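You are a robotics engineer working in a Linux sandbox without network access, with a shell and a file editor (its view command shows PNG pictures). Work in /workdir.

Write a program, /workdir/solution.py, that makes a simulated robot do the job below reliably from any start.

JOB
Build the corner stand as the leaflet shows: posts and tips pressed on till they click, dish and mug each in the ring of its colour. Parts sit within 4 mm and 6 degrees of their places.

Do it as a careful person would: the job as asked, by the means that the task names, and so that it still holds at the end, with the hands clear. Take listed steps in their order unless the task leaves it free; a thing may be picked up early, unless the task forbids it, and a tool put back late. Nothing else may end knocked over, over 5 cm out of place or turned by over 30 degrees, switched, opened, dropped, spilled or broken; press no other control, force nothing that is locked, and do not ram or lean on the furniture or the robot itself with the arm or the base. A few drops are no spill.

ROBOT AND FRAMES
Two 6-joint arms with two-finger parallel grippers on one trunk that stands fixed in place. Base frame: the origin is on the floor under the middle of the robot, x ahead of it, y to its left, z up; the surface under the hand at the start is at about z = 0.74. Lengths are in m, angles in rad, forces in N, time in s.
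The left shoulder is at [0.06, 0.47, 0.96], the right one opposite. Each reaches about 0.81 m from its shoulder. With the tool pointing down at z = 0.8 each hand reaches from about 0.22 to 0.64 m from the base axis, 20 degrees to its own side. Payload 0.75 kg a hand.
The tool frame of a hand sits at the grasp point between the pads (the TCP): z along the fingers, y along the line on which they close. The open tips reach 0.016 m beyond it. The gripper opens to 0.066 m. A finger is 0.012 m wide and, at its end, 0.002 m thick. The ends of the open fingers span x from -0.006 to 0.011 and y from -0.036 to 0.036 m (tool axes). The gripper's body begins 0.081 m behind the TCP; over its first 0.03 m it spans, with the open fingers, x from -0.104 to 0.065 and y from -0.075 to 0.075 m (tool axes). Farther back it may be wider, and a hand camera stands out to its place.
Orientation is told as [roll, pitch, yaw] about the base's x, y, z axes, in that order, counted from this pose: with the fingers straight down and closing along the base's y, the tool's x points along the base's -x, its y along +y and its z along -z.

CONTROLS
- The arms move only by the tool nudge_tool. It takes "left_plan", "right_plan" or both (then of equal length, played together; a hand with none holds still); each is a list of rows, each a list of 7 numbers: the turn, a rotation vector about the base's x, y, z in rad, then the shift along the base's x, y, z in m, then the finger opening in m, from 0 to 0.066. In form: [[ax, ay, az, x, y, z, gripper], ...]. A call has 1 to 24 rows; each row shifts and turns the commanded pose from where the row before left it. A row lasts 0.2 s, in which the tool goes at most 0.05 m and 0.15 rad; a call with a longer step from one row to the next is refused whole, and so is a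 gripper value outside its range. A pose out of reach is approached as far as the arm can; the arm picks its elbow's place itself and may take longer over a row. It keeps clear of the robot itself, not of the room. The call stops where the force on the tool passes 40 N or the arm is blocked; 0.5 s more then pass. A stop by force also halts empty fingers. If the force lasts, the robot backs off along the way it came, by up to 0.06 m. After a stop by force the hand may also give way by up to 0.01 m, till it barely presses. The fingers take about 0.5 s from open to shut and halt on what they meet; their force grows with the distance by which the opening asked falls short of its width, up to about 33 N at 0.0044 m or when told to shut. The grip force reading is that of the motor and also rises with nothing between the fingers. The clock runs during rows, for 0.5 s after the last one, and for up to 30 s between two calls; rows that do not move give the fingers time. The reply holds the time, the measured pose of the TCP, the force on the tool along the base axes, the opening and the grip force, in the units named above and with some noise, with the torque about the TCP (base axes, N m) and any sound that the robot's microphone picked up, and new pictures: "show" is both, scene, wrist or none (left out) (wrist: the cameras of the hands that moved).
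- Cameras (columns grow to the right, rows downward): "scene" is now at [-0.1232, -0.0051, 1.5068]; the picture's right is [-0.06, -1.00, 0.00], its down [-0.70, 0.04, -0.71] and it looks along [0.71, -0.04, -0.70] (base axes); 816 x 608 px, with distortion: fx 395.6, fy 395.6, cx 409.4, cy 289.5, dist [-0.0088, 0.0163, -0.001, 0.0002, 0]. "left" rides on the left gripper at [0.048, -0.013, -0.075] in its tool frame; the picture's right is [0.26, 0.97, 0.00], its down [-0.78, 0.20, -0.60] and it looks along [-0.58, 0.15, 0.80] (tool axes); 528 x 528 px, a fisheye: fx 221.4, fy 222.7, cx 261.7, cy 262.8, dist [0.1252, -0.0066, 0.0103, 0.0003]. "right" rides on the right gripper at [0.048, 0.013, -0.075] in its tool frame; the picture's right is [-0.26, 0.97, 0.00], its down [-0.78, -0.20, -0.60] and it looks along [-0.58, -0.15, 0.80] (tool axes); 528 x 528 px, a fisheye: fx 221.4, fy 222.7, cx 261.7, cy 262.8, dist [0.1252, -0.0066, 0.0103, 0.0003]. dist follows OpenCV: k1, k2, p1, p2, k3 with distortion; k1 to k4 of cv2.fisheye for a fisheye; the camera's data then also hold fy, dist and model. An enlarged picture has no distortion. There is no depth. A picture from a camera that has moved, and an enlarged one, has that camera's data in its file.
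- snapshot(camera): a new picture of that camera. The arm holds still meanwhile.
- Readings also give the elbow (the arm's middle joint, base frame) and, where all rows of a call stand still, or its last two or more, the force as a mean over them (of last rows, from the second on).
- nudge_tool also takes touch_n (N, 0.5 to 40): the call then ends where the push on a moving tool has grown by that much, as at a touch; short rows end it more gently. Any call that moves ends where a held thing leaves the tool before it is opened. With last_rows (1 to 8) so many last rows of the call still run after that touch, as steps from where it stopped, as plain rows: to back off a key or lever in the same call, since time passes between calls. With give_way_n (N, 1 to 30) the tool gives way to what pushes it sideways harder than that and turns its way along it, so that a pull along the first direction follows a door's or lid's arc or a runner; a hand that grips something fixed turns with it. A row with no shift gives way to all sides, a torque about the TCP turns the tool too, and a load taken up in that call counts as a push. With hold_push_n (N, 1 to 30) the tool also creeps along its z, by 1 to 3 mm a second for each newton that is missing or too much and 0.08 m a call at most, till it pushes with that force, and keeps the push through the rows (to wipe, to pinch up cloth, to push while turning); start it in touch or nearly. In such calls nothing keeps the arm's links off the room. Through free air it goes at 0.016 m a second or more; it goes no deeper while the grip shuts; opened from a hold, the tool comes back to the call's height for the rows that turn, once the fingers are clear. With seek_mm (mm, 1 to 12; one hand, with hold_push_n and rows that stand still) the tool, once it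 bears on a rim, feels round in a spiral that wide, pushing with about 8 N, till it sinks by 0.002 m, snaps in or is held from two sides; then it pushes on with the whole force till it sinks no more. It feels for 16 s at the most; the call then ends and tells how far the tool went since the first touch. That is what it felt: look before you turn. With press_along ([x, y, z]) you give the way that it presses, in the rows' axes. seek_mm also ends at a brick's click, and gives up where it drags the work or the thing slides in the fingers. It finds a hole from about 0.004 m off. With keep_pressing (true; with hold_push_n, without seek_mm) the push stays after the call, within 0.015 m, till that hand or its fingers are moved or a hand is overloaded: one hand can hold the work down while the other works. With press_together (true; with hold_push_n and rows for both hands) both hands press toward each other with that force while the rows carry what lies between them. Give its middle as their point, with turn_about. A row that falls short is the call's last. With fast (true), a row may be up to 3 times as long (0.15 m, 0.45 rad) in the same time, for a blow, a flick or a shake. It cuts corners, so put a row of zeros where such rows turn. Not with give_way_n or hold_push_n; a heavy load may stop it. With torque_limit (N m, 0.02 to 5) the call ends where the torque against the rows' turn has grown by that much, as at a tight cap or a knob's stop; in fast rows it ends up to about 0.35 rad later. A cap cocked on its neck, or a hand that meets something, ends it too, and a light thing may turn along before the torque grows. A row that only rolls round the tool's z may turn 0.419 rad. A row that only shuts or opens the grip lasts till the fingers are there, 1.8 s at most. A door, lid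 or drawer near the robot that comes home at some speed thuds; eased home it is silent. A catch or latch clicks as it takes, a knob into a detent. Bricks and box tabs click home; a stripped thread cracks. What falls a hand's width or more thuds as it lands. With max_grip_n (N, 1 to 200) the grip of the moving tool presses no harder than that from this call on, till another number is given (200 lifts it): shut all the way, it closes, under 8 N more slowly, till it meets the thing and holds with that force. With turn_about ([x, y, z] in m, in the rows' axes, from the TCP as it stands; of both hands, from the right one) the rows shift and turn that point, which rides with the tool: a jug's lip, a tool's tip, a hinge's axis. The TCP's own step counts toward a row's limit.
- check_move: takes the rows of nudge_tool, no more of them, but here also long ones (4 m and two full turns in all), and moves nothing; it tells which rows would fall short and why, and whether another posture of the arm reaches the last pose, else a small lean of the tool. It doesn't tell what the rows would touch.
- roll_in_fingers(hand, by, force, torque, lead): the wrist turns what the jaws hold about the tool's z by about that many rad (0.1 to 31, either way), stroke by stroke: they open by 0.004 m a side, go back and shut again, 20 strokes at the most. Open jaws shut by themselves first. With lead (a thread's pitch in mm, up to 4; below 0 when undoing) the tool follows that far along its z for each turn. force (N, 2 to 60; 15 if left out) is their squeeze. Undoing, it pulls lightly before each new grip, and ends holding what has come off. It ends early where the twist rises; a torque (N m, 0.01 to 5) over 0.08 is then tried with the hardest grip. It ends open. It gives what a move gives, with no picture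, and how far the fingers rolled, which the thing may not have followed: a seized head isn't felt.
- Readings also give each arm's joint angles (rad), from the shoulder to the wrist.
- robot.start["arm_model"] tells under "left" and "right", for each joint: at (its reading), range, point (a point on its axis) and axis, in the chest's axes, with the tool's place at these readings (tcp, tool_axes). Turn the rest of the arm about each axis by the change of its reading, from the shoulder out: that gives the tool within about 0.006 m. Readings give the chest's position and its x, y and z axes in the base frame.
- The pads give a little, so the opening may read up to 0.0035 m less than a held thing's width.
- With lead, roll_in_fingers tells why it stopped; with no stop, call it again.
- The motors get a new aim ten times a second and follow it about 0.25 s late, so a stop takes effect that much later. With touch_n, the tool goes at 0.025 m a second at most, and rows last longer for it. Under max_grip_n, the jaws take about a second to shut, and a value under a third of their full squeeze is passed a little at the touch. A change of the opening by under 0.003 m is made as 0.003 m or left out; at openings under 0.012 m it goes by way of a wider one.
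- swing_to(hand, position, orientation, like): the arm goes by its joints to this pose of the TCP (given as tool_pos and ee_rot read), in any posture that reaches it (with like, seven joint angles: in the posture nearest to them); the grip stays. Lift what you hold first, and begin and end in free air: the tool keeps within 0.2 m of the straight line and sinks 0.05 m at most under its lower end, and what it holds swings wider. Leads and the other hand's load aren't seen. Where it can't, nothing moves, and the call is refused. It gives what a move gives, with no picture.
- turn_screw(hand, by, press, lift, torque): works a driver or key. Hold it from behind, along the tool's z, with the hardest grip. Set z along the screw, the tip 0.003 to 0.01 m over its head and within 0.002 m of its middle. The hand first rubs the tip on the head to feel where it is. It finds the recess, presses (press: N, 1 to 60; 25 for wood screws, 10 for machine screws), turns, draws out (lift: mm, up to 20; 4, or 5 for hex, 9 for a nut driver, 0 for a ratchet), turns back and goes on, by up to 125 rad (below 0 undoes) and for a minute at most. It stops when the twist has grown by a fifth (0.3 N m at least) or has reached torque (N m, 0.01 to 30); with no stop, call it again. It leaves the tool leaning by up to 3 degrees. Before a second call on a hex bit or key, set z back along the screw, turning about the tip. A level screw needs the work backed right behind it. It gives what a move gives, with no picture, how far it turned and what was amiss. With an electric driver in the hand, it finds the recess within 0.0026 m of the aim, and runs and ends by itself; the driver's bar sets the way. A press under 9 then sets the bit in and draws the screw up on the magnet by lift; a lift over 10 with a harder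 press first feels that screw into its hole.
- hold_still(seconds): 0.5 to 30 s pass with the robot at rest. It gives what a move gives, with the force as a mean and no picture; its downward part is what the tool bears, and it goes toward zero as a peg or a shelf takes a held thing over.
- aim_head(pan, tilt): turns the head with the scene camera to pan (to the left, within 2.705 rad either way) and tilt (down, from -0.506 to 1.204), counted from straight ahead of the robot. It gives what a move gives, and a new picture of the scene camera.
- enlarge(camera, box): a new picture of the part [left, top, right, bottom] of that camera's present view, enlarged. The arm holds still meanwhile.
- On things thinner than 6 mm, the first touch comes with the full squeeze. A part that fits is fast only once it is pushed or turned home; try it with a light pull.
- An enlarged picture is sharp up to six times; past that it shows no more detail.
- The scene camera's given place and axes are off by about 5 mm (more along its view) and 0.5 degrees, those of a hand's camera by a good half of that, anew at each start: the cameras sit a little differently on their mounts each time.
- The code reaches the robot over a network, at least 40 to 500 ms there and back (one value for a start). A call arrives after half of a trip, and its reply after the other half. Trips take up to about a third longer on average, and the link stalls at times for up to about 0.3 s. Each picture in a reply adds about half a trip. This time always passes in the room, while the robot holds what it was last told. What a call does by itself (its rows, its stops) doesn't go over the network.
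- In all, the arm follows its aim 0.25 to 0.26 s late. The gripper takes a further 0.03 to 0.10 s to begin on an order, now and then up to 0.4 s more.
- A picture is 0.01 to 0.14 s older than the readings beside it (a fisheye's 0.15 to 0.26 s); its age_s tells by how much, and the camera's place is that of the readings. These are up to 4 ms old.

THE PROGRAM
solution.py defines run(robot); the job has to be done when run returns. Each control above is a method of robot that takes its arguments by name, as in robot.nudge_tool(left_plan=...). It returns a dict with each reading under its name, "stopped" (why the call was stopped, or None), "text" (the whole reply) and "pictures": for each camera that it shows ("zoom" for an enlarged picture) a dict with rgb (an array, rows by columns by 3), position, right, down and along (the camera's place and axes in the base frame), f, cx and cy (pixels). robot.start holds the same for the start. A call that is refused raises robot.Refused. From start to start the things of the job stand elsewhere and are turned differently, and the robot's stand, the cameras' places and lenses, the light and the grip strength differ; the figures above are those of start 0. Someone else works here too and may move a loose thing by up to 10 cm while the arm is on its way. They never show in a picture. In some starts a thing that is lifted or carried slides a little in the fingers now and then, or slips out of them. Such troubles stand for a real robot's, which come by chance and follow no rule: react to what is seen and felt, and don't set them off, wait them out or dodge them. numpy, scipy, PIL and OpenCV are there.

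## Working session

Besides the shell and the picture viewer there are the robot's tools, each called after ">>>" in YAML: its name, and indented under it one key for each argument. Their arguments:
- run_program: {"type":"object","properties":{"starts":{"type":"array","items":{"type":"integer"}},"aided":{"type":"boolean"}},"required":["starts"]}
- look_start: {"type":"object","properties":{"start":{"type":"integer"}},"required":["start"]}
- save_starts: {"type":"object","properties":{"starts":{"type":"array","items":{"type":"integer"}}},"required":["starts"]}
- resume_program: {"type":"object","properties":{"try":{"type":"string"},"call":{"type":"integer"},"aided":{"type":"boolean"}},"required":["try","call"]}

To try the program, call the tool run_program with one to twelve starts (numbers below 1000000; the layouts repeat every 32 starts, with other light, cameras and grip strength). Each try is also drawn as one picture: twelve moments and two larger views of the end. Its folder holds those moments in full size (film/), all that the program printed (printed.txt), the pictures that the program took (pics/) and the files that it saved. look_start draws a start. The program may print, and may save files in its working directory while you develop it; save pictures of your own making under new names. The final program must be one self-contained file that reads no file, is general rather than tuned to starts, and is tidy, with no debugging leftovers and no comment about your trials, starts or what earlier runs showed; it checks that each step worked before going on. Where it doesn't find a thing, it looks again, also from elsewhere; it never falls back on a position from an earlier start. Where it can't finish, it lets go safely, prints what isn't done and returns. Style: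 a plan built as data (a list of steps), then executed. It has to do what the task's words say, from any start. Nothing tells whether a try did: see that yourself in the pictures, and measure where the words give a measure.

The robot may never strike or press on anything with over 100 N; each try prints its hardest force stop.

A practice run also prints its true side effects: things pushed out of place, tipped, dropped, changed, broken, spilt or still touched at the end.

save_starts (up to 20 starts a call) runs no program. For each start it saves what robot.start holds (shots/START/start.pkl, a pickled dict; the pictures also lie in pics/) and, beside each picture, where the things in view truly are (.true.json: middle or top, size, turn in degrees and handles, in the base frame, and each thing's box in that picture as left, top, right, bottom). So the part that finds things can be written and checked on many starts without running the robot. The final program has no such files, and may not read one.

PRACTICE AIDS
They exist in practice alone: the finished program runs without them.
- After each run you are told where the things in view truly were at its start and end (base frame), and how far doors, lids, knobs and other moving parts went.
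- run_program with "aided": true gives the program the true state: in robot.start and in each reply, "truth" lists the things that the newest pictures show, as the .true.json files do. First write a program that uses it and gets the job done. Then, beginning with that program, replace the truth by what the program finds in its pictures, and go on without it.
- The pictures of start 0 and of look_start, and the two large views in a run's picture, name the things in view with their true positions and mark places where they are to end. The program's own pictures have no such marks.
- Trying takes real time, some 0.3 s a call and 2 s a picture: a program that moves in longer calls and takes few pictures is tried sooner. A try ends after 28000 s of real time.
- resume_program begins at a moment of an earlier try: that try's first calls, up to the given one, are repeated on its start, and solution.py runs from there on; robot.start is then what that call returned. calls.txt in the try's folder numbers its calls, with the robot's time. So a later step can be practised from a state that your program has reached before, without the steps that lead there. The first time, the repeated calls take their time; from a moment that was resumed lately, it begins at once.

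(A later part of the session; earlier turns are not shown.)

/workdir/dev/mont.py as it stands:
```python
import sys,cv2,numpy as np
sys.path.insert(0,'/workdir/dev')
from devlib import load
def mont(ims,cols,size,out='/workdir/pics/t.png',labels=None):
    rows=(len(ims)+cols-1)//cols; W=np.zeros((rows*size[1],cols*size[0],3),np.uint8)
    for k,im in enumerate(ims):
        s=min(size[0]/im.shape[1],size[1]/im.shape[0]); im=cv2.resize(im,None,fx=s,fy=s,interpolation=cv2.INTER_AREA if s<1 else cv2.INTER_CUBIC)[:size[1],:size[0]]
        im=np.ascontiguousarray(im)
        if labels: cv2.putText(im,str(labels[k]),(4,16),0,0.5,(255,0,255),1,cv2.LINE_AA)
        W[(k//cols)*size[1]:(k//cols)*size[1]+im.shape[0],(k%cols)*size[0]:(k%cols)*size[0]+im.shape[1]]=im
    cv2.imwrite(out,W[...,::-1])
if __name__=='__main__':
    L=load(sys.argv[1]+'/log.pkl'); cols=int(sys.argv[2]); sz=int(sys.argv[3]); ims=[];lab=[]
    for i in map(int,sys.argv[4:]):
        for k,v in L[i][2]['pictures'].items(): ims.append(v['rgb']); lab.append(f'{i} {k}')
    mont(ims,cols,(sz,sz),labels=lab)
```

```bash
cd /workdir && cat src/g_routes.py; cat dev/runner.py
```

```text
# ----------------------------------------------------------------------------
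# Grasps, and routes from where a part is to its seat
# ----------------------------------------------------------------------------

# The ways to hold each round part: the width between the fingers, how far off the axis and how high they hold it,
# how far beyond the TCP, and what that costs.
HOLDS = {"post": [(0.018, 0, 0.068, 0.002, 0.0), (0.018, 0, 0.068, 0.011, 0.5)],
         "tip": [(0.02, 0, 0.0145, 0.009, 0.0), (0.02, 0, 0.012, 0.011, 0.5)],
         "dish": [(0.056, 0, 0.016, 0.009, 0.5), (WALL, 0.0265, 0.016, 0.009, 0.0), (WALL, -0.0265, 0.016, 0.009, 0.0)],
         "mug": [(0.048, 0, 0.052, 0.002, 0.0), (0.048, 0, 0.06, 0.011, 0.8)]}
RELAY_COST = 5.0


class Grasp(NamedTuple):
    tool: np.ndarray    # the tool's pose in the part's frame
    width: np.ndarray   # of the part between the fingers
    cost: np.ndarray


class Route(NamedTuple):
    cost: float
    part: Thing
    arm: Arm
    tool: np.ndarray    # the tool's pose as it takes the part
    width: float
    ghosts: list        # if the part is only set aside: things that it is to keep clear of, though they are not there


def cheapest(routes):
    return min(routes, key=lambda route: route.cost)


def opening_for(width):
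    return np.minimum(width + 0.02, OPEN)


def grasps_of(kind):
    """All the grasps of a part: a round one is held by its sides or its wall, a shelf by its wall."""
    def fingers_at(point, heading, leans, depth, width, costs):
        return pose(point) @ leaning(heading, leans) @ pose((-0.003, 0, -depth)), np.full(len(leans), width), costs

    families = []
    for width, aside, height, depth, cost in HOLDS.get(kind, ()):
        leans = np.arange(-3.1, 3.15, 0.1) if kind in ("post", "tip") else np.arange(-0.3, 1.0 if aside else 1.5, 0.05)
        families.append(fingers_at((0, aside, height), 0, leans, depth, width, cost + np.minimum((leans - 0.35) ** 2, 1.5)))
    if kind not in HOLDS:
        leans, wall = np.arange(-0.3, 0.75, 0.1), quadrant(WALL / 2)
        for start, end, share in ((0, 1, 0.42), (0, 1, 0.54), (-1, 0, 0.58), (-1, 0, 0.46), (4, 5, 0.5), (9, 10, 0.5)):
            along = wall[end] - wall[start]
            families += [fingers_at((*wall[start] + share * along, 0.022), np.arctan2(y, x), leans, 0.009, WALL, (leans - 0.2) ** 2)
                         for x, y in (along, -along)]
    return Grasp(*map(np.concatenate, zip(*families)))


def same_poses(kind, frame):
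    """The poses in which a part looks as it does in this one, and in which the fingers can get round it."""
    return frame @ all_round(1 if kind not in ROUND else 24 if abs(frame[2, 2]) > 0.5 else 2)


def surface_points(solid, spacing):
    points = []
    for a, b, c in solid.corners()[ConvexHull(solid.corners()).simplices]:
        count = int(max(norm(b - a), norm(c - a), norm(c - b)) / spacing * 1.5) + 1
        points += [a + (i * (b - a) + j * (c - a)) / count for i in range(count + 1) for j in range(count + 1 - i)]
    points = np.array(points)
    return np.vstack([solid.corners(), points[np.unique(points // spacing, axis=0, return_index=True)[1]]])


@functools.cache
def hand_points(side):
    """Points on the shut hand, how they move as it opens, and the distance that each is to keep."""
    parts = list(map(surface_points, hand_solids(side, 0), (0.005, 0.005, 0.012, 0.012, 0.02, 0.028, 0.02, 0.014)))
    points = np.vstack(parts)
    parting = np.repeat([-0.5, 0.5, -0.5, 0.5, 0, 0, 0, 0], list(map(len, parts)))
    return points, np.outer(parting, (0, 1, 0)), 0.08 * (FINGER[0][2] - points[:, Z])


class Terrain:
    """The things as seen from straight above: how high they reach, and how much room there is beside them."""

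    CELL, LAYER = 0.0025, 0.003
    CORNER = REACH_LOW - 0.05

    def __init__(self, things):
        self.cells = np.stack(np.meshgrid(*map(np.arange, self.CORNER, REACH_HIGH + 0.1, [self.CELL] * 2), indexing="ij"), -1)
        self.height = heights(things, self.cells.reshape(-1, 2))[0].reshape(self.cells.shape[:2])
        levels = np.arange(TABLE_TOP + 1e-4, self.height.max() + self.LAYER, self.LAYER)
        self.beside = np.array([cv2.distanceTransform((self.height < z).astype(np.uint8), cv2.DIST_L2, 5).clip(0, 255)
                                .astype(np.uint8) for z in levels])

    def room_at(self, points):
        """How far each point could be moved sideways before it met something."""
        row, column = np.moveaxis(np.clip((points[..., :2] - self.CORNER) / self.CELL + 0.5, 0,
                                          np.array(self.height.shape) - 1).astype(int), -1, 0)
        layer = np.clip((points[..., Z] - TABLE_TOP) / self.LAYER + 1, 0, len(self.beside) - 1).astype(int)
        return np.where(points[..., Z] > self.height[row, column], self.beside[layer, row, column] - 0.5, -1) * self.CELL

    def room(self, arm, joints, opening, under=0.001, load=np.zeros((0, 3))):
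        """The room round an arm in each posture, with some points that it carries and a gap kept under it all."""
        points, parting, margins = hand_points(arm.side)
        _, _, elbow, wrist, *_ = arm.linkage.frames(joints + arm.error[:6])
        forearm = np.linspace(elbow[:, :3, 3], wrist[:, :3, 3], 12, axis=1)
        tools = arm.true_pose(joints)
        points = np.hstack([apply(tools, points + np.multiply.outer(opening, parting)), apply(tools, load), forearm])
        margins = np.r_[margins, np.zeros(len(load)), np.full(12, 0.05)]
        return (self.room_at(points - np.outer(margins + under, UP)) - margins).min(1)

    def free_spots(self, radius):
        """Places among the things, and so surely over the table, where the floor is level and clear all round."""
        outline = self.cells[self.height > TABLE_TOP + 0.001]
        sides = ConvexHull(outline).equations
        disc = cv2.getStructuringElement(cv2.MORPH_ELLIPSE, (2 * int(radius / self.CELL) + 1,) * 2)
        free = ((cv2.dilate(self.height, disc) - cv2.erode(self.height, disc) < 0.001) & (self.height < TABLE_TOP + 0.007)
                & (self.cells @ sides[:, :2].T + sides[:, 2] < -0.02).all(-1))
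        spots, depths = np.dstack([self.cells, self.height])[free], cv2.distanceTransform(free.astype(np.uint8), cv2.DIST_L2, 5)[free]
        chosen = []
        while len(spots):
            chosen.append(spots[depths.argmax()])
            apart = norm(spots - chosen[-1], axis=1) > 0.045
            spots, depths = spots[apart], depths[apart]
        return chosen

    def path(self, arm, goal, opening):
        """Joint angles that lead straight up, across at the least safe height, and straight down to the goal."""
        load = np.zeros((0, 3))
        if arm.held:
            load = apply(inv(arm.pose) @ arm.held.pose, np.vstack([surface_points(s, 0.012) for s in arm.held.solids]))
        for height in max(arm.pose[2, 3], goal[2, 3]) + np.arange(0, 0.4, 0.025):
            up, down = (arm.joints_for(raised(end, np.linspace(0, height - end[2, 3], int((height - end[2, 3]) / 0.025) + 2)),
                                       JOINT_LOW[2]).clip(JOINT_LOW - 0.1, JOINT_HIGH) for end in (arm.pose, goal))
            across = np.linspace(up[-1], down[-1], int(max(abs(down[-1] - up[-1]) / (0.045, 0.06, 0.1, 0.12, 0.12, 0.12))) + 2)
            path = np.vstack([up[1:], across[1:], down[-2::-1]])
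            if self.room(arm, across, opening, 0.025, load).min() > 0.025 and abs(np.diff(path, axis=0)).max() < 0.6:
                return path
        raise Trouble(f"the {arm.name} arm has no free way")


class Planner:
    """Chooses the arm, the grasp and any stops on the table by which a part gets to its seat."""

    def __init__(self, scene, part, seat, ghosts=(), leniency=0.0):
        self.arms, self.part, self.seats = scene.arms, part, same_poses(part.kind, seat)
        self.grasps, self.ghosts, self.leniency = grasps_of(part.kind), ghosts, leniency
        others = [thing for thing in scene.things if thing is not part]
        self.now = Terrain(others)
        self.later = Terrain([*others, *ghosts]) if ghosts else self.now

    def costs(self, terrain, arm, frames, grasps, leniency):
        """How awkward it is to hold the part in each frame by each grasp; infinite where it can't be done."""
        tools, openings = (frames[:, None] @ grasps.tool).reshape(-1, 4, 4), np.tile(opening_for(grasps.width), len(frames))
        costs, usable = np.full(len(tools), np.inf), np.flatnonzero(tools[:, 2, Z] < -0.25)
        margin = np.array([0.0, 0.02, 0.05, 0.15, 0.08, 0.15]) * (1 - leniency)
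        for height in (0.025, 0.0):
            joints = arm.joints_for(raised(tools[usable], height)).reshape(-1, 6)
            within = ((joints > JOINT_LOW + margin) & (joints < JOINT_HIGH - margin)).all(1)
            usable, joints = usable[within], joints[within]
        for some in np.array_split(np.arange(len(usable)), len(usable) // 300 + 1) if len(usable) else ():
            room = terrain.room(arm, joints[some], openings[usable[some]], 0.001 - 0.002 * leniency)
            _, _, bend, roll, wrist, spin = joints[some].T
            costs[usable[some]] = np.where(
                room < 0.003 - 0.002 * leniency, np.inf,
                (0.006 / room.clip(0.001, 0.02)) ** 2 + (np.maximum(0.95 - bend, 0) / 0.33) ** 2
                + (np.maximum(0.7 - wrist, 0) / 0.35) ** 2 + 0.6 * roll ** 2 + 0.08 * spin ** 2
                + sum(1.5 * np.exp(-(norm(joints[some] - bad, axis=1) / 0.4) ** 2) for bad in arm.bad_postures))
        return costs.reshape(len(frames), len(grasps.tool))

    def direct(self):
        """For each arm and grasp: the cost of going straight to the seat."""
        return {arm: self.costs(self.later, arm, self.seats, self.grasps, self.leniency).min(0) + self.grasps.cost
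                for arm in self.arms}

    def relays(self):
        """Poses in which the part may be put down, the cost of going on from each, and the cost for each arm
        and grasp of going by way of them."""
        kind = self.part.kind
        attitudes = [pose()] if kind in ROUND else list(upright(kind, 12))
        if self.part.lies and kind in LYING_RADIUS:
            attitudes += list(lying(kind, 12))
        stops = [same_poses(kind, pose(spot) @ attitude)
                 for spot in self.later.free_spots(0.7 * self.part.size + 0.01) for attitude in attitudes]
        if not stops:
            raise Trouble(f"there is no room to put the {kind} down")
        sizes = [len(stop) for stop in stops]
        reach = {arm: np.minimum.reduceat(self.costs(self.later, arm, np.vstack(stops), self.grasps, self.leniency),
                                          np.cumsum(sizes) - sizes) for arm in self.arms}
        relayed = self.direct
        for _ in range(3):
            rest = RELAY_COST + np.min([(reach[arm] + np.minimum(self.direct[arm], relayed[arm])).min(1)
                                        for arm in self.arms], axis=0)
            relayed = {arm: (reach[arm] + rest[:, None]).min(0) + self.grasps.cost for arm in self.arms}
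        return np.vstack(stops), np.repeat(rest, sizes), relayed

    def pick(self, onward, terrain):
        """The best first grasp of a resting part, given for each arm and grasp the cost of going on."""
        frames, routes = same_poses(self.part.kind, self.part.pose), []
        for arm in self.arms:
            costs = self.costs(terrain, arm, frames, self.grasps, self.leniency) + onward[arm]
            frame, grasp = np.unravel_index(costs.argmin(), costs.shape)
            routes.append(Route(costs.min(), self.part, arm, frames[frame] @ self.grasps.tool[grasp],
                                self.grasps.width[grasp], self.ghosts))
        return cheapest(routes)

    def straight(self):
        return self.pick(self.direct, self.now)

    def relayed(self):
        return self.pick(self.relays[2], self.now)

    def hemmed_in(self):
        """Whether the part will be hard to take once the ghosts are there."""
        anywhere = dict.fromkeys(self.arms, self.grasps.cost)
        return self.pick(anywhere, self.later).cost > self.pick(anywhere, self.now).cost + RELAY_COST

    def place(self, arm, to_seat):
        """Where a held part is to go next: its pose there, and whether that is its seat."""
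        grasp = Grasp((inv(self.part.pose) @ arm.pose)[None], np.array([arm.gap]), 0.0)
        costs = self.costs(self.later, arm, self.seats, grasp, 1.0)[:, 0] + (0 if to_seat else np.inf)
        if costs.min() > RELAY_COST + 3:
            stops, rest, _ = self.relays
            others = self.costs(self.later, arm, stops, grasp, 1.0)[:, 0] + np.minimum(rest, 100)
            if others.min() < costs.min():
                return stops[others.argmin()], False
        if np.isinf(costs.min()):
            raise Trouble(f"there is no place for the {self.part.kind}")
        return self.seats[costs.argmin()], True
import sys,time,io,traceback; sys.path.insert(0,'/workdir/dev')
import core
from core import *
class P(pickle.Pickler):
    def persistent_id(s,o): return 'robot' if isinstance(o,Rec) else None
def run(robot):
    cv2.setNumThreads(1)
    cfg=json.load(open('/workdir/dev/cfg.json')); rec=Rec(robot); out=open('dev.log','w'); t0=time.time(); S=dict(n=0,truth=[],base=0)
    def say(*a): print('%3d %4.0f'%(rec.n+S['base'],time.time()-t0),*a,file=out,flush=True)
    put=rec._put
    def _put(name,kw,r):
        if r.get('truth') and r.get('pictures'): S['truth']=r['truth']
        if r.get('heard'): say('   heard',r['heard'])
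        if r.get('stopped'): say('   STOPPED',r['stopped'])
        put(name,kw,r); rec._last=r
    rec._put=_put
    NAMES={'marble stand base':'base','bamboo post':'post','post tip':'tip','round soap dish':'dish','tooth mug':'mug'}
    def err(t):
        if t is None: return None
        c=[(np.array(u['centre']),u) for u in S['truth'] if NAMES.get(u['name'],u['name'])==t.kind]
        if not c: return None
        mid=apply(t.pose,{'base':(.07,.07,.016),'soap shelf':(.07,.07,.0145),'mug shelf':(.07,.07,.013),'dish':(0,0,.0115),'mug':(0,0,.037)}.get(t.kind,t.middle))
        p,u=min(c,key=lambda a:norm(a[0]-mid)); return mid-p,u
    def LOG(tag,*a):
        if tag=='camera': say(tag,a[0],mm(a[1]),'q%.2f'%a[2][0])
        elif tag=='found':
            if a[1]>0.2: e=err(a[2]); say(tag,a[0],'%.2f'%a[1],a[2].centre.round(3),'axis',a[2].pose[:3,2].round(1),mm(e[0]) if e else '')
        elif tag=='recheck':
            if a[1]<0.45: say(tag,a[0].kind,'q%.2f share%.2f'%a[1:])
        elif tag=='look':
            sc,arm,part,views,subjects,starts,q=a; S['n']+=1; E=all_edges(views,sc.bodies,subjects)
            for e in E: e.search(3)
            if cfg.get('dump'):
                keep=[(v.rgb,v.gradients) for v in views]
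                for v in views: v.rgb=cv2.imencode('.png',v.rgb.astype(np.uint8))[1]; v.gradients={}
                with open('look%03d.pk'%S['n'],'wb') as f: P(f).dump((sc,arm,part,views,subjects))
                for v,(a_,b_) in zip(views,keep): v.rgb,v.gradients=a_,b_
            ims=[draw(v,E) for v in views]; ims=[cv2.resize(im,(int(im.shape[1]*528/im.shape[0]),528)) for im in ims]
            cv2.imwrite('dbg%03d_%s.jpg'%(S['n'],part.kind.replace(' ','') if part else 'x'),np.hstack(ims)[...,::-1],[1,92])
            e=err(part); eb=err((sc.of_kind('base') or [None])[0])
            rel=''
            if part and part.in_hand: rel=' inhand '+str(mm(twist_between(inv(starts[arm.hand])@starts[part],inv(arm.pose)@part.pose)))
            elif part: rel=' part '+str(mm(twist_between(starts[part],part.pose)[:3]))
            say('  look#%d'%S['n'],'q',np.round(q,2),'hand',mm(twist_between(starts[arm.hand],arm.pose)),rel,*(['err',mm(e[0]-eb[0]),'tilt',e[1]['tilt']] if e and eb else []))
        elif tag=='route':
            r=a[1]; g=inv(r.part.pose)@r.tool; say('ROUTE',r.part.kind+'(aside)'*bool(r.ghosts),'on the x',r.arm.name,'cost %.1f lean %.2f w%.0f'%(r.cost,np.arccos(np.clip(-r.tool[2,2],-1,1)),r.width*1e3),r.part.place.round(3),r.arm.joints_for(r.tool).round(2))
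        elif tag=='grasp': arm,part,g=a; say('  grasp miss',mm(twist_between(part.pose@g,arm.pose)))
        elif tag=='deliver': arm,f,seated=a; say(' deliver','seat' if seated else 'stop',f[:3,3].round(3),'gap %.1f'%(arm.gap*1e3),arm.joints_for(f@inv(arm.held.pose)@arm.pose).round(2))
        elif tag in('hover','down'): part,seat=a[-2:]; say('  '+tag,mm(twist_between(seat,part.pose)))
        elif tag=='press': arm,f,st=a; say('  press',f,mm(twist_between(st,arm.pose)),'F',arm.reading('ft_force'))
        elif tag=='state':
            b=a[0]
            keep,b.troubles=b.troubles,None
            with open('state%03d.pk'%(rec.n+S['base']),'wb') as f: P(f).dump((b,rec.start))
            b.troubles=keep
            if cfg.get('steps') and 13-len(b.to_do())>=cfg['steps']: raise SystemExit
        else: say(tag,*a)
    core.LOG=LOG; core.print=lambda *a:(say('PRINT',*a),print(*a))
    if cfg.get('patch'): exec(open('/workdir/dev/patch.py').read(),core.__dict__)
    try:
        if robot.start.get('time')==0: core.run(rec)
        else:
            u=pickle.Unpickler(open(glob.glob('/workdir/runs/%s*/state%03d.pk'%tuple(cfg['resume']))[0],'rb')); u.persistent_load=lambda p:rec
            b,rec.start=u.load(); [t.reshape(SHAPES[t.kind]) for t in b.scene.things]; S['base']=cfg['resume'][1]; b.troubles=(Trouble,rec.Refused); b.build()
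    except SystemExit: pass
    except Exception:
        say(traceback.format_exc()); print('CRASH',traceback.format_exc()[-300:])
    say('end')
```

```bash
cd /workdir && ls runs | tail -12; ls runs/029_start2 | head -5; awk '$1>=570' runs/029_start2/dev.log | cut -c1-190 | head -90
```

```text
026_start6
026_start8
027_start12
028_start12
029_start11
029_start13
029_start16
029_start17
029_start19
029_start2
029_start31
029_start4
calls.txt
dbg001_x.jpg
dbg002_x.jpg
dbg003_x.jpg
dbg004_x.jpg
570 1683   press 3.0 [-0.7 -1.3 -0.8 -0.1  0.1 -0.2] F [-2.8 -1.9  2.6]
571 1686   press 5.5 [-0.6 -1.1 -1.1 -0.1 -0.1  0.1] F [-0.8 -0.1  4.8]
572 1689   press 8.0 [ 0.1 -0.4 -1.6  0.1  0.  -0.2] F [-2.4 -3.7  8.5]
573 1692   press 10.5 [ 0.2 -0.5 -2.5 -0.1  0.1 -0.1] F [ 0.6  0.3 10.2]
574 1696   press 13.0 [ 0.3 -0.3 -3.1 -0.1  0.1  0.1] F [-1.9 -1.7 13.3]
575 1699   press 15.5 [ 0.6 -0.2 -3.6 -0.  -0.   0.2] F [ 0.6  1.3 16.3]
576 1703    heard snap
576 1703   press 18.0 [ 0.3 -1.6 -9.4 -0.5  0.4  0.2] F [ 1.7 -0.5 16.7]
577 1707   press 0 [ 0.2  0.2 -0.2 -0.   0.  -0. ] F [-1.1 -0.2  0.2]
579 1721 ROUTE tip on the x right cost 9.4 lean 0.13 w20 [ 0.401 -0.161  0.749] [ 0.7  -0.74  1.49  0.15  0.74  2.34]
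584 1734 ways [np.float32(0.68), np.float32(0.56), np.float32(0.36)]
584 1735   look#81 q [0.91 0.66] hand [-0.   0.8  1.5  0.3 -0.4 -0.5]  part [-1.5  0.3 -0. ] err [-1.7 -0.9  0.5] tilt 87
588 1741 ways [np.float32(0.73), np.float32(0.46), np.float32(0.47)]
588 1741   look#82 q [0.8  0.82] hand [ 1.2 -0.4 -0.5 -0.1  0.1  0.1]  part [ 1.9 -0.4 -0. ] err [ 0.1 -0.7  0.5] tilt 87
590 1744   grasp miss [ 0.3 -0.1  0.   0.2 -0.2 -0.1]
592 1758  deliver stop [ 0.326 -0.127  0.75 ] gap 17.7 [ 0.86 -0.78  1.59  0.21  0.75  1.78]
596 1771   look#83 q [0.86 0.81] hand [0.9 0.2 0.5 0.  0.  0. ]  inhand [ 0.2 -0.  -0.  -0.   1.3  0.2] err [-1.4 -2.2  0.8] tilt 86
600 1778   look#84 q [0.73 0.78] hand [ 0.5 -0.1 -0.3 -0.1  0.1  0. ]  inhand [ 0.1  0.  -0.1  0.   1.1 -0.1] err [-0.9 -2.1  0.5] tilt 88
603 1785   press 0 [ 0.1  0.1 -0.  -0.  -0.  -0. ] F [-0.6  0.6  0. ]
605 1788 ROUTE tip on the x right cost 2.0 lean 0.67 w20 [ 0.325 -0.127  0.749] [ 1.17 -0.47  1.14 -0.5   1.42 -0.7 ]
611 1801 ways [np.float32(0.61), np.float32(0.44), np.float32(0.64)]
611 1801   look#85 q [0.83 0.65] hand [ 1.1  1.5  0.2  0.   0.3 -0. ]  part [-6.7  9.7 -9.5] err [-2.4 -1.4  2. ] tilt 87
611 1801 PRINT Trouble: the tip lies another way round
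620 1819 ROUTE tip on the x left cost 1.9 lean 0.50 w20 [ 0.319 -0.124  0.74 ] [-1.14 -0.37  0.83 -0.04  0.66  0.05]
624 1831   look#86 q [0.65 0.43] hand [ 1.9 -2.7 -0.1  0.2  0.1  0.1]  part [-0.3  4.7 -0. ] err [-2.2 -0.2  2. ] tilt 87
627 1835   look#87 q [0.74 0.45] hand [ 1.2 -0.9 -0.5 -0.1  0.   0.3]  part [-0.3 -0.9 -0. ] err [-2.6 -0.7  2. ] tilt 87
634 1843   grasp miss [-0.2 -0.3 -1.5 -0.2  0.1  0.1]
636 1847  deliver seat [0.408 0.053 0.964] gap 17.7 [-1.01 -0.92  1.06  0.4   1.19 -1.03]
641 1861   look#88 q [0.83 0.45] hand [ 0.7 -1.6 -1.1  0.2 -0.4 -0. ]  inhand [-11.4   2.   10.1  -2.2  -9.5   1.3] err [ 7.5  0.6 -3. ] tilt 90
645 1873   look#89 q [0.85 0.45] hand [ 0.5 -0.3 -0.7 -0.  -0.2 -0. ]  inhand [ 0.   0.1  0.1  0.4 -0.3 -0.4] err [ 6.9  0.6 -5.6] tilt 78
649 1888   look#90 q [0.85 0.45] hand [ 0.1 -0.  -0.3  0.  -0.  -0. ]  inhand [-0.  -0.1  0.1  0.6 -0.3 -0.4] err [ 7.3  0.9 -6.3] tilt 78
654 1911   hover [ 0.1 -1.  13.8 -0.4 -0.5 -0.1]
656 1919   press 1.5 [-0.7  0.5 -2.2  0.2  0.1  0. ] F [ 1.5 -2.1  1.7]
656 1919   down [-0.7 -1.   5.5 -0.5 -0.6 -0.6]
657 1924   press 3.0 [-2.4  2.8 -4.1  0.7  0.5 -0.1] F [-3.5  4.7 -1.2]
658 1927   press 5.5 [-1.4  1.  -4.3  0.2  0.2 -0. ] F [-2.   1.5  5.6]
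659 1930   press 8.0 [-1.3  0.7 -4.4  0.1  0.2 -0. ] F [-3.6  3.4 10.9]
660 1933   press 10.5 [-1.3  0.5 -4.5 -0.2  0.1  0. ] F [-5.9  5.5 12.2]
661 1936   press 13.0 [-1.3  0.4 -4.6 -0.2  0.1  0. ] F [-5.   6.2 15.1]
662 1939   press 15.5 [-1.   0.1 -7.4  0.3  0.4  0.1] F [-3.   3.8 17.2]
663 1942   press 0 [-0.1  0.4 -0.   0.   0.1  0. ] F [-0.1  0.9 -1. ]
669 1951   look#91 q [0.8  0.48] hand [ 0.3 -0.6 -0.6  0.  -0.1  0.1]  part [-2.3  1.1  3.2] err [ 5.5 -0.9 -3.9] tilt 74
669 1951   down [-4.6 -1.6  3.2 -5.3  0.5  1.1]
669 1951 PRINT Trouble: the tip did not click
678 1966 ROUTE tip on the x left cost 1.5 lean 0.68 w20 [0.403 0.054 0.967] [-0.78 -1.13  1.43 -0.4   0.69  0.54]
682 1975   look#92 q [0.83 0.33] hand [ 0.8  0.3 -0.3  0.2 -0.   0.3]  part [-1.2  0.3 -0. ] err [ 4.  -0.3 -3.9] tilt 74
682 1976 PRINT Trouble: the left camera does not show the tip where expected
691 1990 ROUTE tip on the x left cost 1.8 lean 0.69 w20 [0.403 0.055 0.967] [-0.71 -1.08  1.36 -0.63  0.85  0.99]
695 2001   look#93 q [0.82 0.3 ] hand [ 0.   0.7 -0.4  0.1 -0.1  0.2]  part [-1.5 -0.9 -0. ] err [ 4.2 -1.5 -3.9] tilt 74
695 2001 PRINT Trouble: the left camera does not show the tip where expected
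704 2017 ROUTE tip on the x right cost 1.9 lean 0.72 w20 [0.403 0.055 0.967] [ 0.99 -0.88  1.06 -0.05  0.71  0.04]
708 2029   look#94 q [0.69 0.16] hand [ 0.2  0.3 -1.3  0.1 -0.3 -0. ]  part [-6.3 -0.6 -0. ] err [-1.  -1.2 -3.9] tilt 74
708 2029 PRINT Trouble: the right camera does not show the tip where expected
717 2045 ROUTE tip on the x left cost 2.0 lean 0.69 w20 [0.403 0.055 0.967] [-0.63 -0.91  1.1  -0.73  1.25  1.5 ]
721 2054   look#95 q [0.72 0.25] hand [ 0.8  0.  -0.2  0.1  0.   0.2]  part [-3.9 -6.8 -0. ] err [ 1.6 -7.2 -3.9] tilt 74
721 2054 PRINT Trouble: the left camera does not show the tip where expected
730 2068 ROUTE tip on the x right cost 2.1 lean 0.71 w20 [0.403 0.055 0.967] [ 0.91 -0.86  1.02  0.31  0.78 -0.49]
734 2077   look#96 q [0.71 0.19] hand [ 0.8  0.4 -1.5  0.  -0.2  0. ]  part [-0.7 -1.5  0. ] err [ 4.7 -2.1 -3.9] tilt 74
734 2078 PRINT Trouble: the right camera does not show the tip where expected
743 2092 ROUTE tip on the x left cost 2.1 lean 0.79 w20 [0.403 0.055 0.967] [-0.7  -1.12  1.47 -0.77  0.72  1.1 ]
747 2102   look#97 q [0.8  0.35] hand [ 0.2  0.5 -0.5  0.1 -0.1  0.2]  part [-1.4 -1.4 -0. ] err [ 4.3 -1.6 -3.9] tilt 74
750 2106   look#98 q [0.81 0.4 ] hand [ 0.   0.1 -0.4 -0.1 -0.   0. ]  part [-1.  -0.1 -0. ] err [ 3.3 -1.6 -3.9] tilt 74
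754 2112   grasp miss [-0.1  0.3  1.7 -0.3 -0.2  0.1]
756 2119  deliver seat [0.407 0.056 0.964] gap 18.7 [-1.01 -1.07  1.36  0.57  0.83 -0.96]
760 2134   look#99 q [0.85 0.34] hand [ 0.3  0.2 -1.5  0.2 -0.3  0.1]  inhand [-11.1  -0.5  -9.1  -0.5   1.4  -0.2] err [ 3.2 -4.1 -2.7] tilt 81
764 2146   look#100 q [0.92 0.47] hand [ 0.5 -0.1 -0.3 -0.   0.  -0. ]  inhand [-0.1 -0.2  0.   0.1 -0.1  0. ] err [ 3.3 -4.2 -2.7] tilt 82
768 2161   look#101 q [0.91 0.44] hand [ 0.2  0.1 -0.2  0.   0.  -0. ]  inhand [ 0.  -0.1  0.1 -0.  -0.1  0.1] err [ 3.7 -4.4 -3.1] tilt 82
773 2184   hover [ 1.   0.3 16.   0.1 -0.4  0. ]
775 2193   press 1.5 [ 0.1 -0.7  0.  -0.   0.1  0.1] F [0.1 0.4 9.1]
775 2193   down [ 0.8 -3.8  9.5 -0.7 -0.6  0.2]
779 2205   look#102 q [0.9  0.36] hand [ 0.2 -0.   0.1  0.1 -0.  -0. ]  inhand [ 0.  -0.1  0.1 -0.  -0.   0.1] err [ 4.6 -5.1 -2.7] tilt 82
783 2218   look#103 q [0.9  0.39] hand [ 0.1  0.1 -0.1  0.   0.  -0. ]  inhand [-0.   0.   0.  -0.2 -0.1  0.2] err [ 4.  -4.6 -2.6] tilt 81
785 2233   hover [-0.6  0.1 13.9  0.4  0.   0.4]
787 2244   press 1.5 [ 0.1  0.3 -0.1 -0.   0.   0.1] F [ 0.9 -1.1  4.1]
787 2244   down [ 0.1 -2.2 11.7 -0.3 -0.5 -0. ]
791 2257   look#104 q [0.93 0.41] hand [ 0.2 -0.2 -0.4 -0.  -0.   0. ]  inhand [-0.1  0.1 -0.  -0.1 -0.2  0. ] err [ 4.4 -4.6 -3.5] tilt 82
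795 2275   look#105 q [0.92 0.44] hand [-0.  0.  0.  0. -0. -0.]  inhand [-0.1  0.1 -0.1 -0.1 -0.1  0. ] err [ 4.3 -4.6 -2.6] tilt 82
800 2300   hover [ 2.2  0.  16.5 -0.3 -0.4  0. ]
802 2309   press 1.5 [-0.5 -0.4 -0.5 -0.1  0.2  0.1] F [-0.4  0.4  8.3]
802 2309   down [ 2.5 -4.1  9.7 -1.1 -0.7  0.1]
806 2322   look#106 q [0.89 0.35] hand [ 0.2  0.1 -0.1  0.1 -0.   0.1]  inhand [-0.  -0.2  0.1  0.   0.   0.1] err [ 4.4 -4.4 -3.1] tilt 81
810 2336   look#107 q [0.89 0.35] hand [ 0. -0.  0. -0. -0. -0.]  inhand [ 0.1  0.   0.1  0.  -0.  -0. ] err [ 5.  -4.9 -2.7] tilt 81
812 2347   hover [-1.1  1.3 13.6  0.3  0.4  0.4]
814 2356   press 1.5 [0.1 0.4 0.  0.1 0.  0.3] F [ 1.  -1.   4.5]
814 2356   down [-0.5 -0.2 12.1 -0.2 -0.   0.4]
818 2366   look#108 q [0.9  0.39] hand [ 0.  -0.2 -0.2  0.1 -0.   0. ]  inhand [ 0.   0.1  0.  -0.1 -0.1  0. ] err [ 4.3 -4.1 -3.7] tilt 82
822 2382   look#109 q [0.91 0.41] hand [ 0.  -0.1 -0.1 -0.   0.  -0. ]  inhand [-0.1  0.1 -0.1 -0.  -0.1 -0. ] err [ 4.9 -4.7 -2.3] tilt 81
827 2404   hover [ 1.2 -0.2 16.2  0.  -0.5 -0.1]
829 2412   press 1.5 [-0.2 -0.1  0.   0.2 -0.1 -0.2] F [-0.3  2.1 12.3]
829 2412   down [ 2.3 -2.9 16.3 -0.7 -1.7 -1. ]
```

```bash
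cd /workdir && cat dev/show.py; cat dev/core.py; python dev/show.py 029_start2 0.62 82 85 86 87 88 91
```

```text
import sys,glob,cv2,numpy as np
d=sorted(glob.glob('/workdir/runs/'+sys.argv[1]+'*'))[0]; W=1584; rows=[[]]
sc=float(sys.argv[2])
for i in sys.argv[3:]:
    f=glob.glob(f'{d}/dbg{int(i):03d}_*')[0]; im=cv2.imread(f); im=cv2.resize(im,None,fx=sc,fy=sc,interpolation=cv2.INTER_AREA)
    cv2.putText(im,f.split('/')[-1][3:-4],(4,16),0,0.5,(255,0,255),1,cv2.LINE_AA)
    if sum(r.shape[1] for r in rows[-1])+im.shape[1]>W and rows[-1]: rows.append([])
    rows[-1].append(im)
rows=[np.hstack(r) for r in rows]; W=max(r.shape[1] for r in rows)
cv2.imwrite('/workdir/pics/t.png',np.vstack([np.pad(r,((0,0),(0,W-r.shape[1]),(0,0))) for r in rows]))
import glob,pickle,json,os,sys
sys.path.insert(0,'/workdir/dev')
_S=os.environ.get('SRC','src')
for _f in sorted(_S+'/'+f for f in os.listdir('/workdir/'+_S) if f.endswith('.py')):
    exec(compile(open('/workdir/'+_f).read(),_f,'exec'))
from devlib import load, Rec
def LOG(*a): pass
def support(e,tol=1.5): return int((e.found&(abs(e.errors())<tol)).sum())
Edges.support=support
from mont import mont
np.set_printoptions(precision=4, suppress=True, linewidth=170)
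def flat_pose(x,y,z,yaw=0.): return pose((x,y,z))@about(Z,yaw)
def mm(t): return (np.array(t)*[1e3,1e3,1e3,57.3,57.3,57.3][:len(t)]).round(1)
def truth_things(ts):
    out=[Thing('table',flat_pose(0,0,0.74))]
    for t in ts:
        n=t['name']; c=np.array(t['centre']); z=c[2]-t['size'][2]/2; yaw=np.radians(t['yaw']-90)
        k={'marble stand base':'base','bamboo post':'post','post tip':'tip','round soap dish':'dish','tooth mug':'mug','black shelf tray':'tray','black post tray':'tray'}.get(n,'tray' if 'tray' in n else n)
        if 'leaflet' in n: out.append(Thing('leaflet',flat_pose(c[0],c[1],0.74,np.radians(t['yaw']+90))@pose((-0.0965,0,0)))); continue
        if k not in SHAPES: continue
        if t['tilt']==0: z=t['foot_top_z'][0]
        P=flat_pose(c[0],c[1],z,yaw)
        if k in('base','soap shelf','mug shelf'): P=P@pose((-0.07,-0.07,0))
        if t['tilt']>80 and k=='tip': P=flat_pose(c[0],c[1],0.74,np.pi/2)@lying('tip',1)[0]
        out.append(Thing(k,P))
    return out
def draw(view,edges,scale=1):
    im=view.rgb.astype(np.uint8).copy(); im=cv2.resize(im,None,fx=scale,fy=scale,interpolation=cv2.INTER_CUBIC) if scale!=1 else im
    for e in edges:
        if e.view is not view or not len(e.local): continue
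        px=view.project(apply(e.thing.pose,e.local)); ok=e.found&(abs(e.errors())<1.5)
        for p,o in zip(px,ok):
            q=((p+0.5)*scale-0.5)*16
            cv2.circle(im,(int(q[0]),int(q[1])),18,(0,255,255) if o else (255,0,0),-1,cv2.LINE_AA,4)
    return im
def shapes_for(g):
    keep=dict(G); G.update(g); S=make_shapes(); G.update(keep); return S
def calibrate(groups, keys, rounds=6, G=None):
    """groups: list of (views, things, subjects, priors)"""
    from scipy.spatial import cKDTree
    G=dict(G or globals()['G'])
    def setshapes(G):
        S=shapes_for(G)
        for _,things,_,_ in groups:
            for t in things:
                if t.kind in S: t.reshape(S[t.kind])
        return S
    for rd in range(rounds):
        setshapes(G); reach=[8,6,4,3,3,3,3,3,3,3][rd]
        H=np.eye(len(keys))/0.003**2; g=np.zeros(len(keys)); tot=[0,0,0]
        SS=[shapes_for({**G,k:G[k]+2e-5}) for k in keys]
        for views,things,subjects,priors in groups:
            fit(views,things,subjects,priors,(reach,reach)); free=list(priors); E=all_edges(views,things,subjects)
            for e in E: e.search(reach)
            Js=[];Jg=[];w=[];er=[]
            for e in E:
                eye=apply(inv(e.thing.pose),e.view.eye); sp=max(5/e.view.scale_at(e.thing.centre),0.0006)
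                base=e.view.project(apply(e.thing.pose,e.local)); cols=[]
                for S in SS:
                    P=np.vstack([p for s in S[e.thing.kind] for p,_ in s.edges(eye,sp)])
                    d,i=cKDTree(P).query(e.local); c=((e.view.project(apply(e.thing.pose,P[i]))-base)*e.normals).sum(1)/2e-5
                    cols.append(np.where(d<1e-4,c,0))
                Jg.append(np.array(cols).T); Js.append(e.slopes(free)); r=e.errors(); er.append(r); w.append(e.found/(1+(r/(0.4*reach))**2)**2)
                tot[0]+=len(r); tot[1]+=e.support(); tot[2]+=(np.minimum(abs(r),1.5)*e.found).sum()
            Js,Jg,w,er=np.vstack(Js),np.vstack(Jg),np.concatenate(w),np.concatenate(er)
            A=Js.T@(w[:,None]*Js)+block_diag(*[inv(priors[b]) for b in free]); B=Js.T@(w[:,None]*Jg); Ai=inv(A)
            H+=Jg.T@(w[:,None]*Jg)-B.T@Ai@B; g+=Jg.T@(w*er)-B.T@Ai@(Js.T@(w*er))
        st=np.linalg.solve(H,g)
        for k,s in zip(keys,st): G[k]+=s
        print(rd,tot[0],tot[1],'mean err %.3f'%(tot[2]/tot[0]))
    setshapes(G)
    print(' '.join('%s=%.2f(%.2f)'%(k,G[k]*1e3,s*1e3) for k,s in zip(keys,np.sqrt(np.diag(inv(H))))))
    return G
def load_look(path):
    u=pickle.Unpickler(open(path,'rb')); u.persistent_load=lambda p:None
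    sc,arm,part,views,subjects=u.load()
    for v in views: v.rgb=cv2.imdecode(v.rgb,1)
    for t in sc.things: t.reshape(SHAPES[t.kind])
    return sc,arm,part,views,subjects
```

View /workdir/pics/t.png

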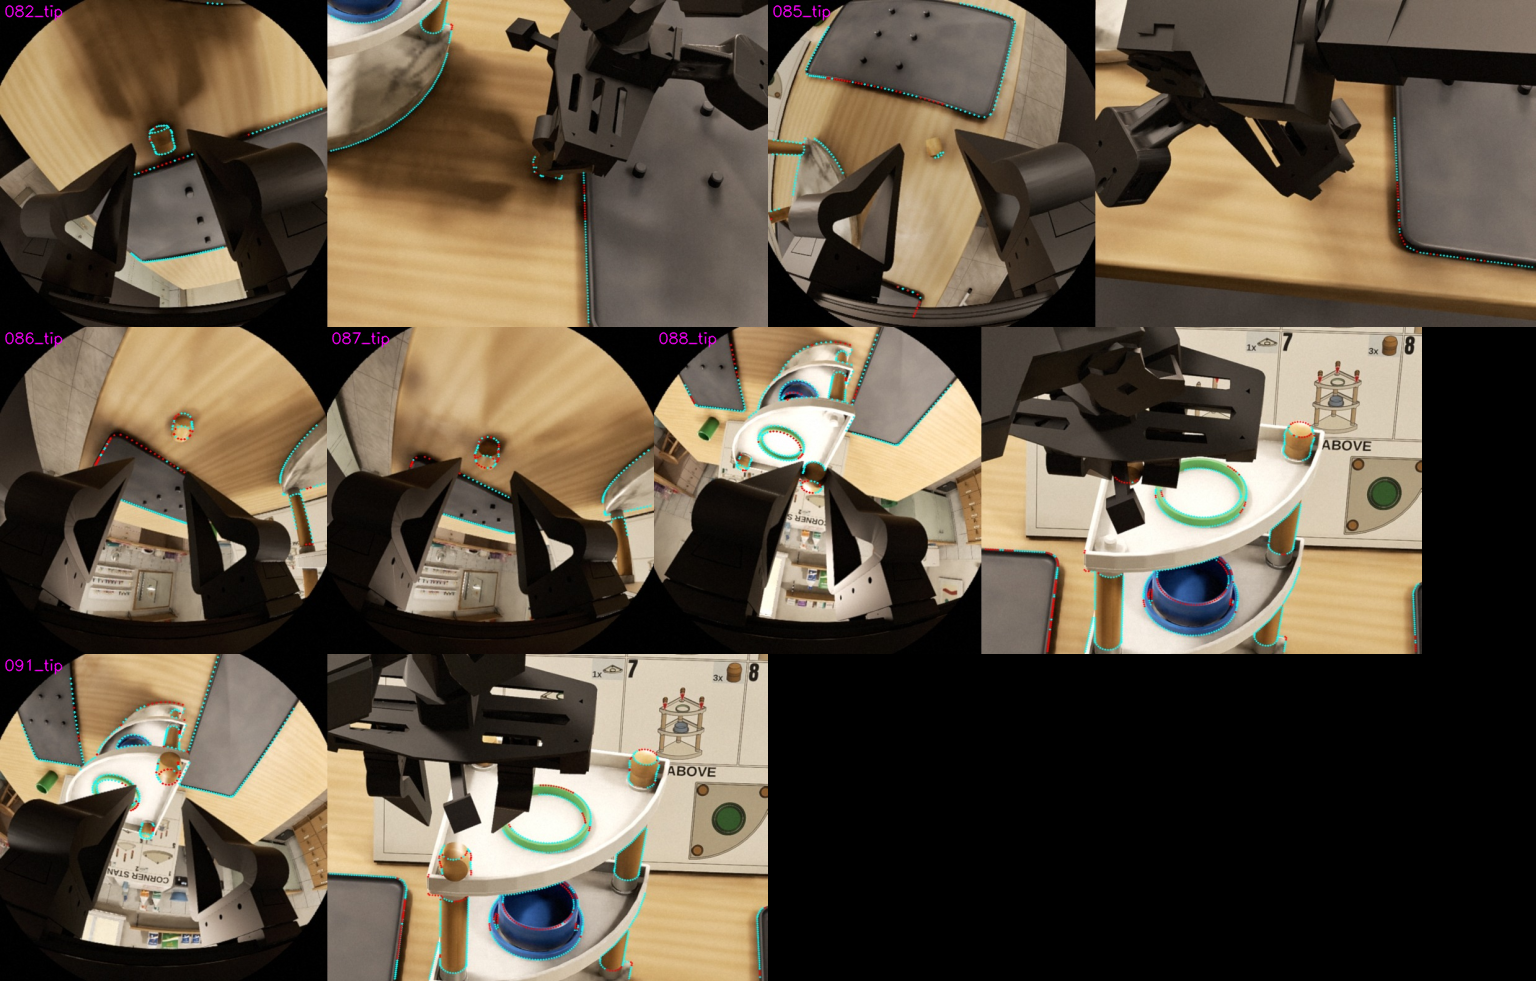

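```bash
cd /workdir && awk '$1>=405 && $1<=600' runs/029_start13/dev.log | cut -c1-170 | grep -v ways | head -100; python dev/show.py 029_start13 0.62 64 65 66 67 70 71
```

```text
405 1300   press 1.5 [-0.4  0.5  0.2  0.2  0.1 -0.1] F [-0.9  1.1  2.1]
408 1308   look#60 q [0.84 0.9 ] hand [-0.2 -0.   0.2 -0.  -0.1  0. ]  inhand [ 0.2 -0.1  0.3  0.3  0.1 -0.1] err [2.  0.2 0.9] tilt 0
408 1308   down [ 0.3 -0.1  1.2 -0.3  0.3 -0.3]
409 1315   press 0 [0.  0.  0.1 0.  0.  0. ] F [ 0.1 -1.2 -1.7]
414 1324   look#61 q [0.92 0.93] hand [-0.2 -0.3 -0.   0.  -0.  -0. ]  part [0.5 0.4 0.7] err [2.5 0.1 0.9] tilt 0
414 1324   down [ 0.8  0.1  0.7 -0.1  0.1 -0.2]
414 1325 ROUTE tip on the x left cost 4.2 lean 0.70 w20 [ 0.376 -0.16   0.745] [-1.09 -0.27  0.65 -0.01  0.46 -0.01]
417 1336   look#62 q [0.77 0.87] hand [ 1.   0.1 -2.5  0.3 -0.1  0.2]  part [-0.1  0.2 -0. ] err [ 3.2 -1.1  0. ] tilt 0
420 1342   look#63 q [0.78 0.85] hand [ 1.  -0.1 -0.8  0.1 -0.   0. ]  part [-0.3  0.  -0. ] err [ 2.9 -1.1  0. ] tilt 0
425 1349   grasp miss [ 1.   2.7 -3.8  0.5 -0.1  0.4]
427 1354  deliver seat [0.529 0.078 0.964] gap 17.9 [-0.74 -0.92  1.12  0.19  0.7  -0.34]
431 1370   look#64 q [0.91 0.83] hand [-0.1 -0.8  0.8 -0.  -0.1 -0.1]  inhand [-0.2  0.1 -0.1  0.1  0.2 -0.2] err [ 3.4  1.1 -0.5] tilt 2
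435 1386   look#65 q [0.8  0.85] hand [ 0.4 -0.2  0.8  0.   0.2  0. ]  inhand [-0.1 -0.   0.1  0.1  0.1 -0.1] err [ 4.   1.4 -0. ] tilt 1
439 1406   look#66 q [0.84 0.84] hand [ 0.1 -0.   0.1  0.   0.1 -0.1]  inhand [-0.  -0.   0.1  0.1  0.1 -0.1] err [4.2 1.3 0.9] tilt 1
443 1429   hover [-0.1 -0.1 13.4  0.  -0.  -0. ]
445 1439   press 1.5 [-0.3 -0.  -0.9 -0.2  0.1 -0.2] F [-1.1  1.4  3.1]
445 1439   down [-0.4 -1.2  7.  -0.5 -0.2 -0.5]
446 1444   press 3.0 [-0.2  0.5 -0.2 -0.4 -0.2  0.1] F [ 2.2 -1.7  6.3]
447 1448   press 5.5 [-1.2  1.1 -0.9  0.   0.1  0. ] F [-1.1  0.7  5.4]
448 1451   press 8.0 [-1.2  1.  -1.4  0.   0.3 -0.3] F [-0.9  1.3 10.3]
449 1455   press 10.5 [-0.3 -0.3 -1.5  0.1  0.1 -0.1] F [-0.5  0.5 12.7]
450 1458   press 13.0 [ 0.  -0.6 -3.   0.3 -0.1  0.2] F [-0.3 -0.4 15.6]
451 1462   press 15.5 [-0.1 -0.1 -3.4  0.1  0.   0.2] F [-1.9  0.1 17.9]
452 1466   press 18.0 [-0.  -0.4 -3.9 -0.1 -0.3 -0.1] F [-0.3 -0.6 21.7]
453 1471   press 0 [-0.1  0.3  0.6 -0.1 -0.2 -0. ] F [ 0.9 -1.3  3.2]
459 1484   look#67 q [0.84 0.58] hand [ 0.4 -0.2 -0.5 -0.1 -0.   0. ]  part [-0.7 -0.3  4.2] err [ 2.5  1.9 -0.9] tilt 11
459 1484   down [-0.8 -0.6  4.2  2.4 -5.   0.2]
467 1503   press 4.0 [-2.9 -1.2  4.2  0.   0.1 -0. ] F [-2.9  1.3  5.5]
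468 1506   press 8.0 [-3.2 -0.9  3.7  0.2  0.3 -0.5] F [-1.8  1.1 10.1]
469 1509   press 12.0 [ -1.8   0.8 -10.1   0.7   1.2   0.2] F [-0.7  0.8  1.5]
470 1512   press 0 [-1.3  1.2 -6.5  0.6  0.8 -0. ] F [ 0.4 -0.1 -1. ]
476 1524   look#68 q [0.84 0.53] hand [-0.  -0.3 -0.2  0.  -0.1 -0.1]  part [-0.2  1.8  0.2] err [ 4.   1.8 -0.8] tilt 11
476 1524   down [-0.1  0.3  4.3 -0.1 -9.7 -2.1]
482 1535   press 4.0 [-4.1  1.4  4.9  0.1  0.4  0. ] F [-2.4  1.5  4.2]
483 1538   press 8.0 [-2.7  0.3  4.6  0.2  0.2 -0.3] F [-4.2  3.2  7.4]
484 1541   press 12.0 [-1.7 -0.1  3.6  0.2  0.4  0.3] F [-3.7  1.8 11.1]
485 1544   press 16.0 [-0.6 -0.6  2.   0.   0.1  0.2] F [-0.8 -1.3 16.3]
486 1547   press 20.0 [-0.9 -0.7  1.6  0.2 -0.2 -0.1] F [-2.8  0.5 20.3]
487 1550   press 24.0 [ -5.2   0.5 -21.5   1.4   2.5  -0.4] F [-2.9 -0.4 14.3]
488 1553   press 0 [-1.8  0.  -0.2  0.1  0.1  0. ] F [ 2.2 -2.3  0.4]
494 1566   look#69 q [0.86 0.52] hand [-0.  -0.1 -0.4 -0.1 -0.1 -0. ]  part [ 1.  -0.6 -0. ] err [ 2.4  1.9 -0.8] tilt 9
494 1566   down [ 0.6 -0.   4.3 -1.8 -9.1 -4.4]
500 1576   press 4.0 [-0.9 -0.   4.6 -0.4 -0.1 -0.1] F [ 1.6 -1.4  7.4]
501 1579   press 8.0 [-0.9  0.2  4.   0.1  0.1  0. ] F [-4.   3.1  9.9]
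502 1582   press 12.0 [-0.1  0.   3.7  0.  -0.1 -0. ] F [-2.9  2.  14.5]
503 1585   press 16.0 [-0.9 -0.3  1.6  0.2  0.4  0.1] F [-1.7  0.  15.6]
504 1590   press 20.0 [ -5.1   0.6 -23.    1.6   2.3   0.2] F [ 1.  -0.5 12.1]
505 1594   press 0 [-0.5  0.4  0.5 -0.1  0.1 -0. ] F [-0.1 -0.6  0.3]
511 1608   look#70 q [0.86 0.55] hand [ 0.7 -0.1  0.4 -0.1 -0.   0.1]  part [ 0.3 -0.1  0.2] err [ 4.5  1.8 -0.6] tilt 8
511 1609   down [ 0.9 -0.1  4.5 -2.4 -7.6 -6.1]
519 1622   press 4.0 [ 0.2 -0.5  5.  -0.2 -0.3 -0.2] F [-0.1 -0.3  7.1]
520 1626   press 8.0 [-1.1  0.   4.8  0.1  0.  -0.1] F [ 0.4 -1.9 11.3]
521 1629   press 12.0 [-1.8  0.3  3.7  0.2  0.3  0.1] F [-2.2  1.2 15.2]
522 1632   press 16.0 [-1.9 -0.2  1.8  0.1  0.2 -0. ] F [-1.5  2.2 16.8]
523 1635   press 20.0 [-1.4 -0.5  1.5  0.   0.  -0.1] F [-2.3 -0.2 24. ]
524 1638   press 24.0 [-1.2 -0.4  1.3 -0.1 -0.  -0.2] F [-3.5  2.8 27.6]
525 1641   press 28.0 [-1.3 -0.3  1.  -0.1  0.1  0.2] F [-1.1 -0.8 29.6]
526 1644   press 32.0 [ -7.6   0.2 -23.4   1.7   2.6  -0.2] F [-5.5  1.2 21.9]
527 1647   press 0 [-0.6  0.5  1.1  0.  -0.   0. ] F [ 1.7 -2.   2.3]
529 1652 PRINT Trouble: the tip did not click
538 1667 ROUTE tip on the x left cost 1.4 lean 0.63 w20 [0.525 0.071 0.968] [-0.65 -0.89  1.03 -0.26  0.8   0.5 ]
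542 1678   look#71 q [0.66 0.28] hand [-0.3 -2.2  1.5 -0.2  0.2 -0.1]  part [ 3.5  4.2 -0. ] err [1.  3.4 1.4] tilt 15
542 1678 PRINT Trouble: the left camera does not show the tip where expected
551 1693 ROUTE tip on the x left cost 3.2 lean 0.98 w20 [0.524 0.07  0.968] [-0.44 -0.8   1.04 -1.12  0.99  1.77]
554 1701   look#72 q [0.68 0.45] hand [-0.5 -4.6  1.4  0.1  0.  -0.1]  part [4.1 4.3 0. ] err [1.5 4.1 1.4] tilt 15
557 1705   look#73 q [0.76 0.4 ] hand [-0.4 -1.6 -0.8  0.3 -0.   0. ]  part [-2.   7.1 -0. ] err [-0.2 10.8  1.4] tilt 15
562 1711   grasp miss [ 0.2  0.4  0.5 -0.4 -0.5 -0.1]
563 1713 PRINT Trouble: the fingers did not close on the tip
573 1732 recheck tip q-0.05 share1.05
575 1760 found tip 0.32 [0.482 0.146 0.751] axis [0. 0. 1.] [ -46.6   79.3 -227. ]
575 1763 ROUTE tip on the x right cost 3.3 lean 0.90 w20 [ 0.311 -0.284  0.745] [ 1.   -0.66  1.7  -0.58  1.31  2.73]
579 1780   look#74 q [0.86 0.75] hand [ 0.1 -2.1  1.3 -0.2 -0.1 -0. ]  part [-0.   4.8  0. ] err [5.6 1.6 0. ] tilt 0
582 1785   look#75 q [0.86 0.72] hand [ 0.5 -0.3 -0.  -0.  -0.1  0.1]  part [ 0.2 -1.8  0. ] err [ 5.9 -0.2  0. ] tilt 0
586 1790   grasp miss [-0.3  0.2 -0.2 -0.3 -0.3  0. ]
588 1795  deliver seat [0.528 0.07  0.964] gap 16.8 [ 0.82 -0.62  0.72  0.1   0.56 -0.06]
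593 1815   look#76 q [0.78 0.81] hand [ 0.5 -2.5 -1.2 -0.5 -0.1  0.3]  inhand [ 0.4 -0.7 -2.7  0.3 -0.8  0.3] err [ 4.4  6.3 -1. ] tilt 1
597 1824   look#77 q [0.84 0.65] hand [-0.1 -0.7  0.4 -0.3  0.2  0.1]  inhand [-0.  -0.1 -0.1  0.2 -0.  -0.2] err [4.6 4.7 0.5] tilt 1
```

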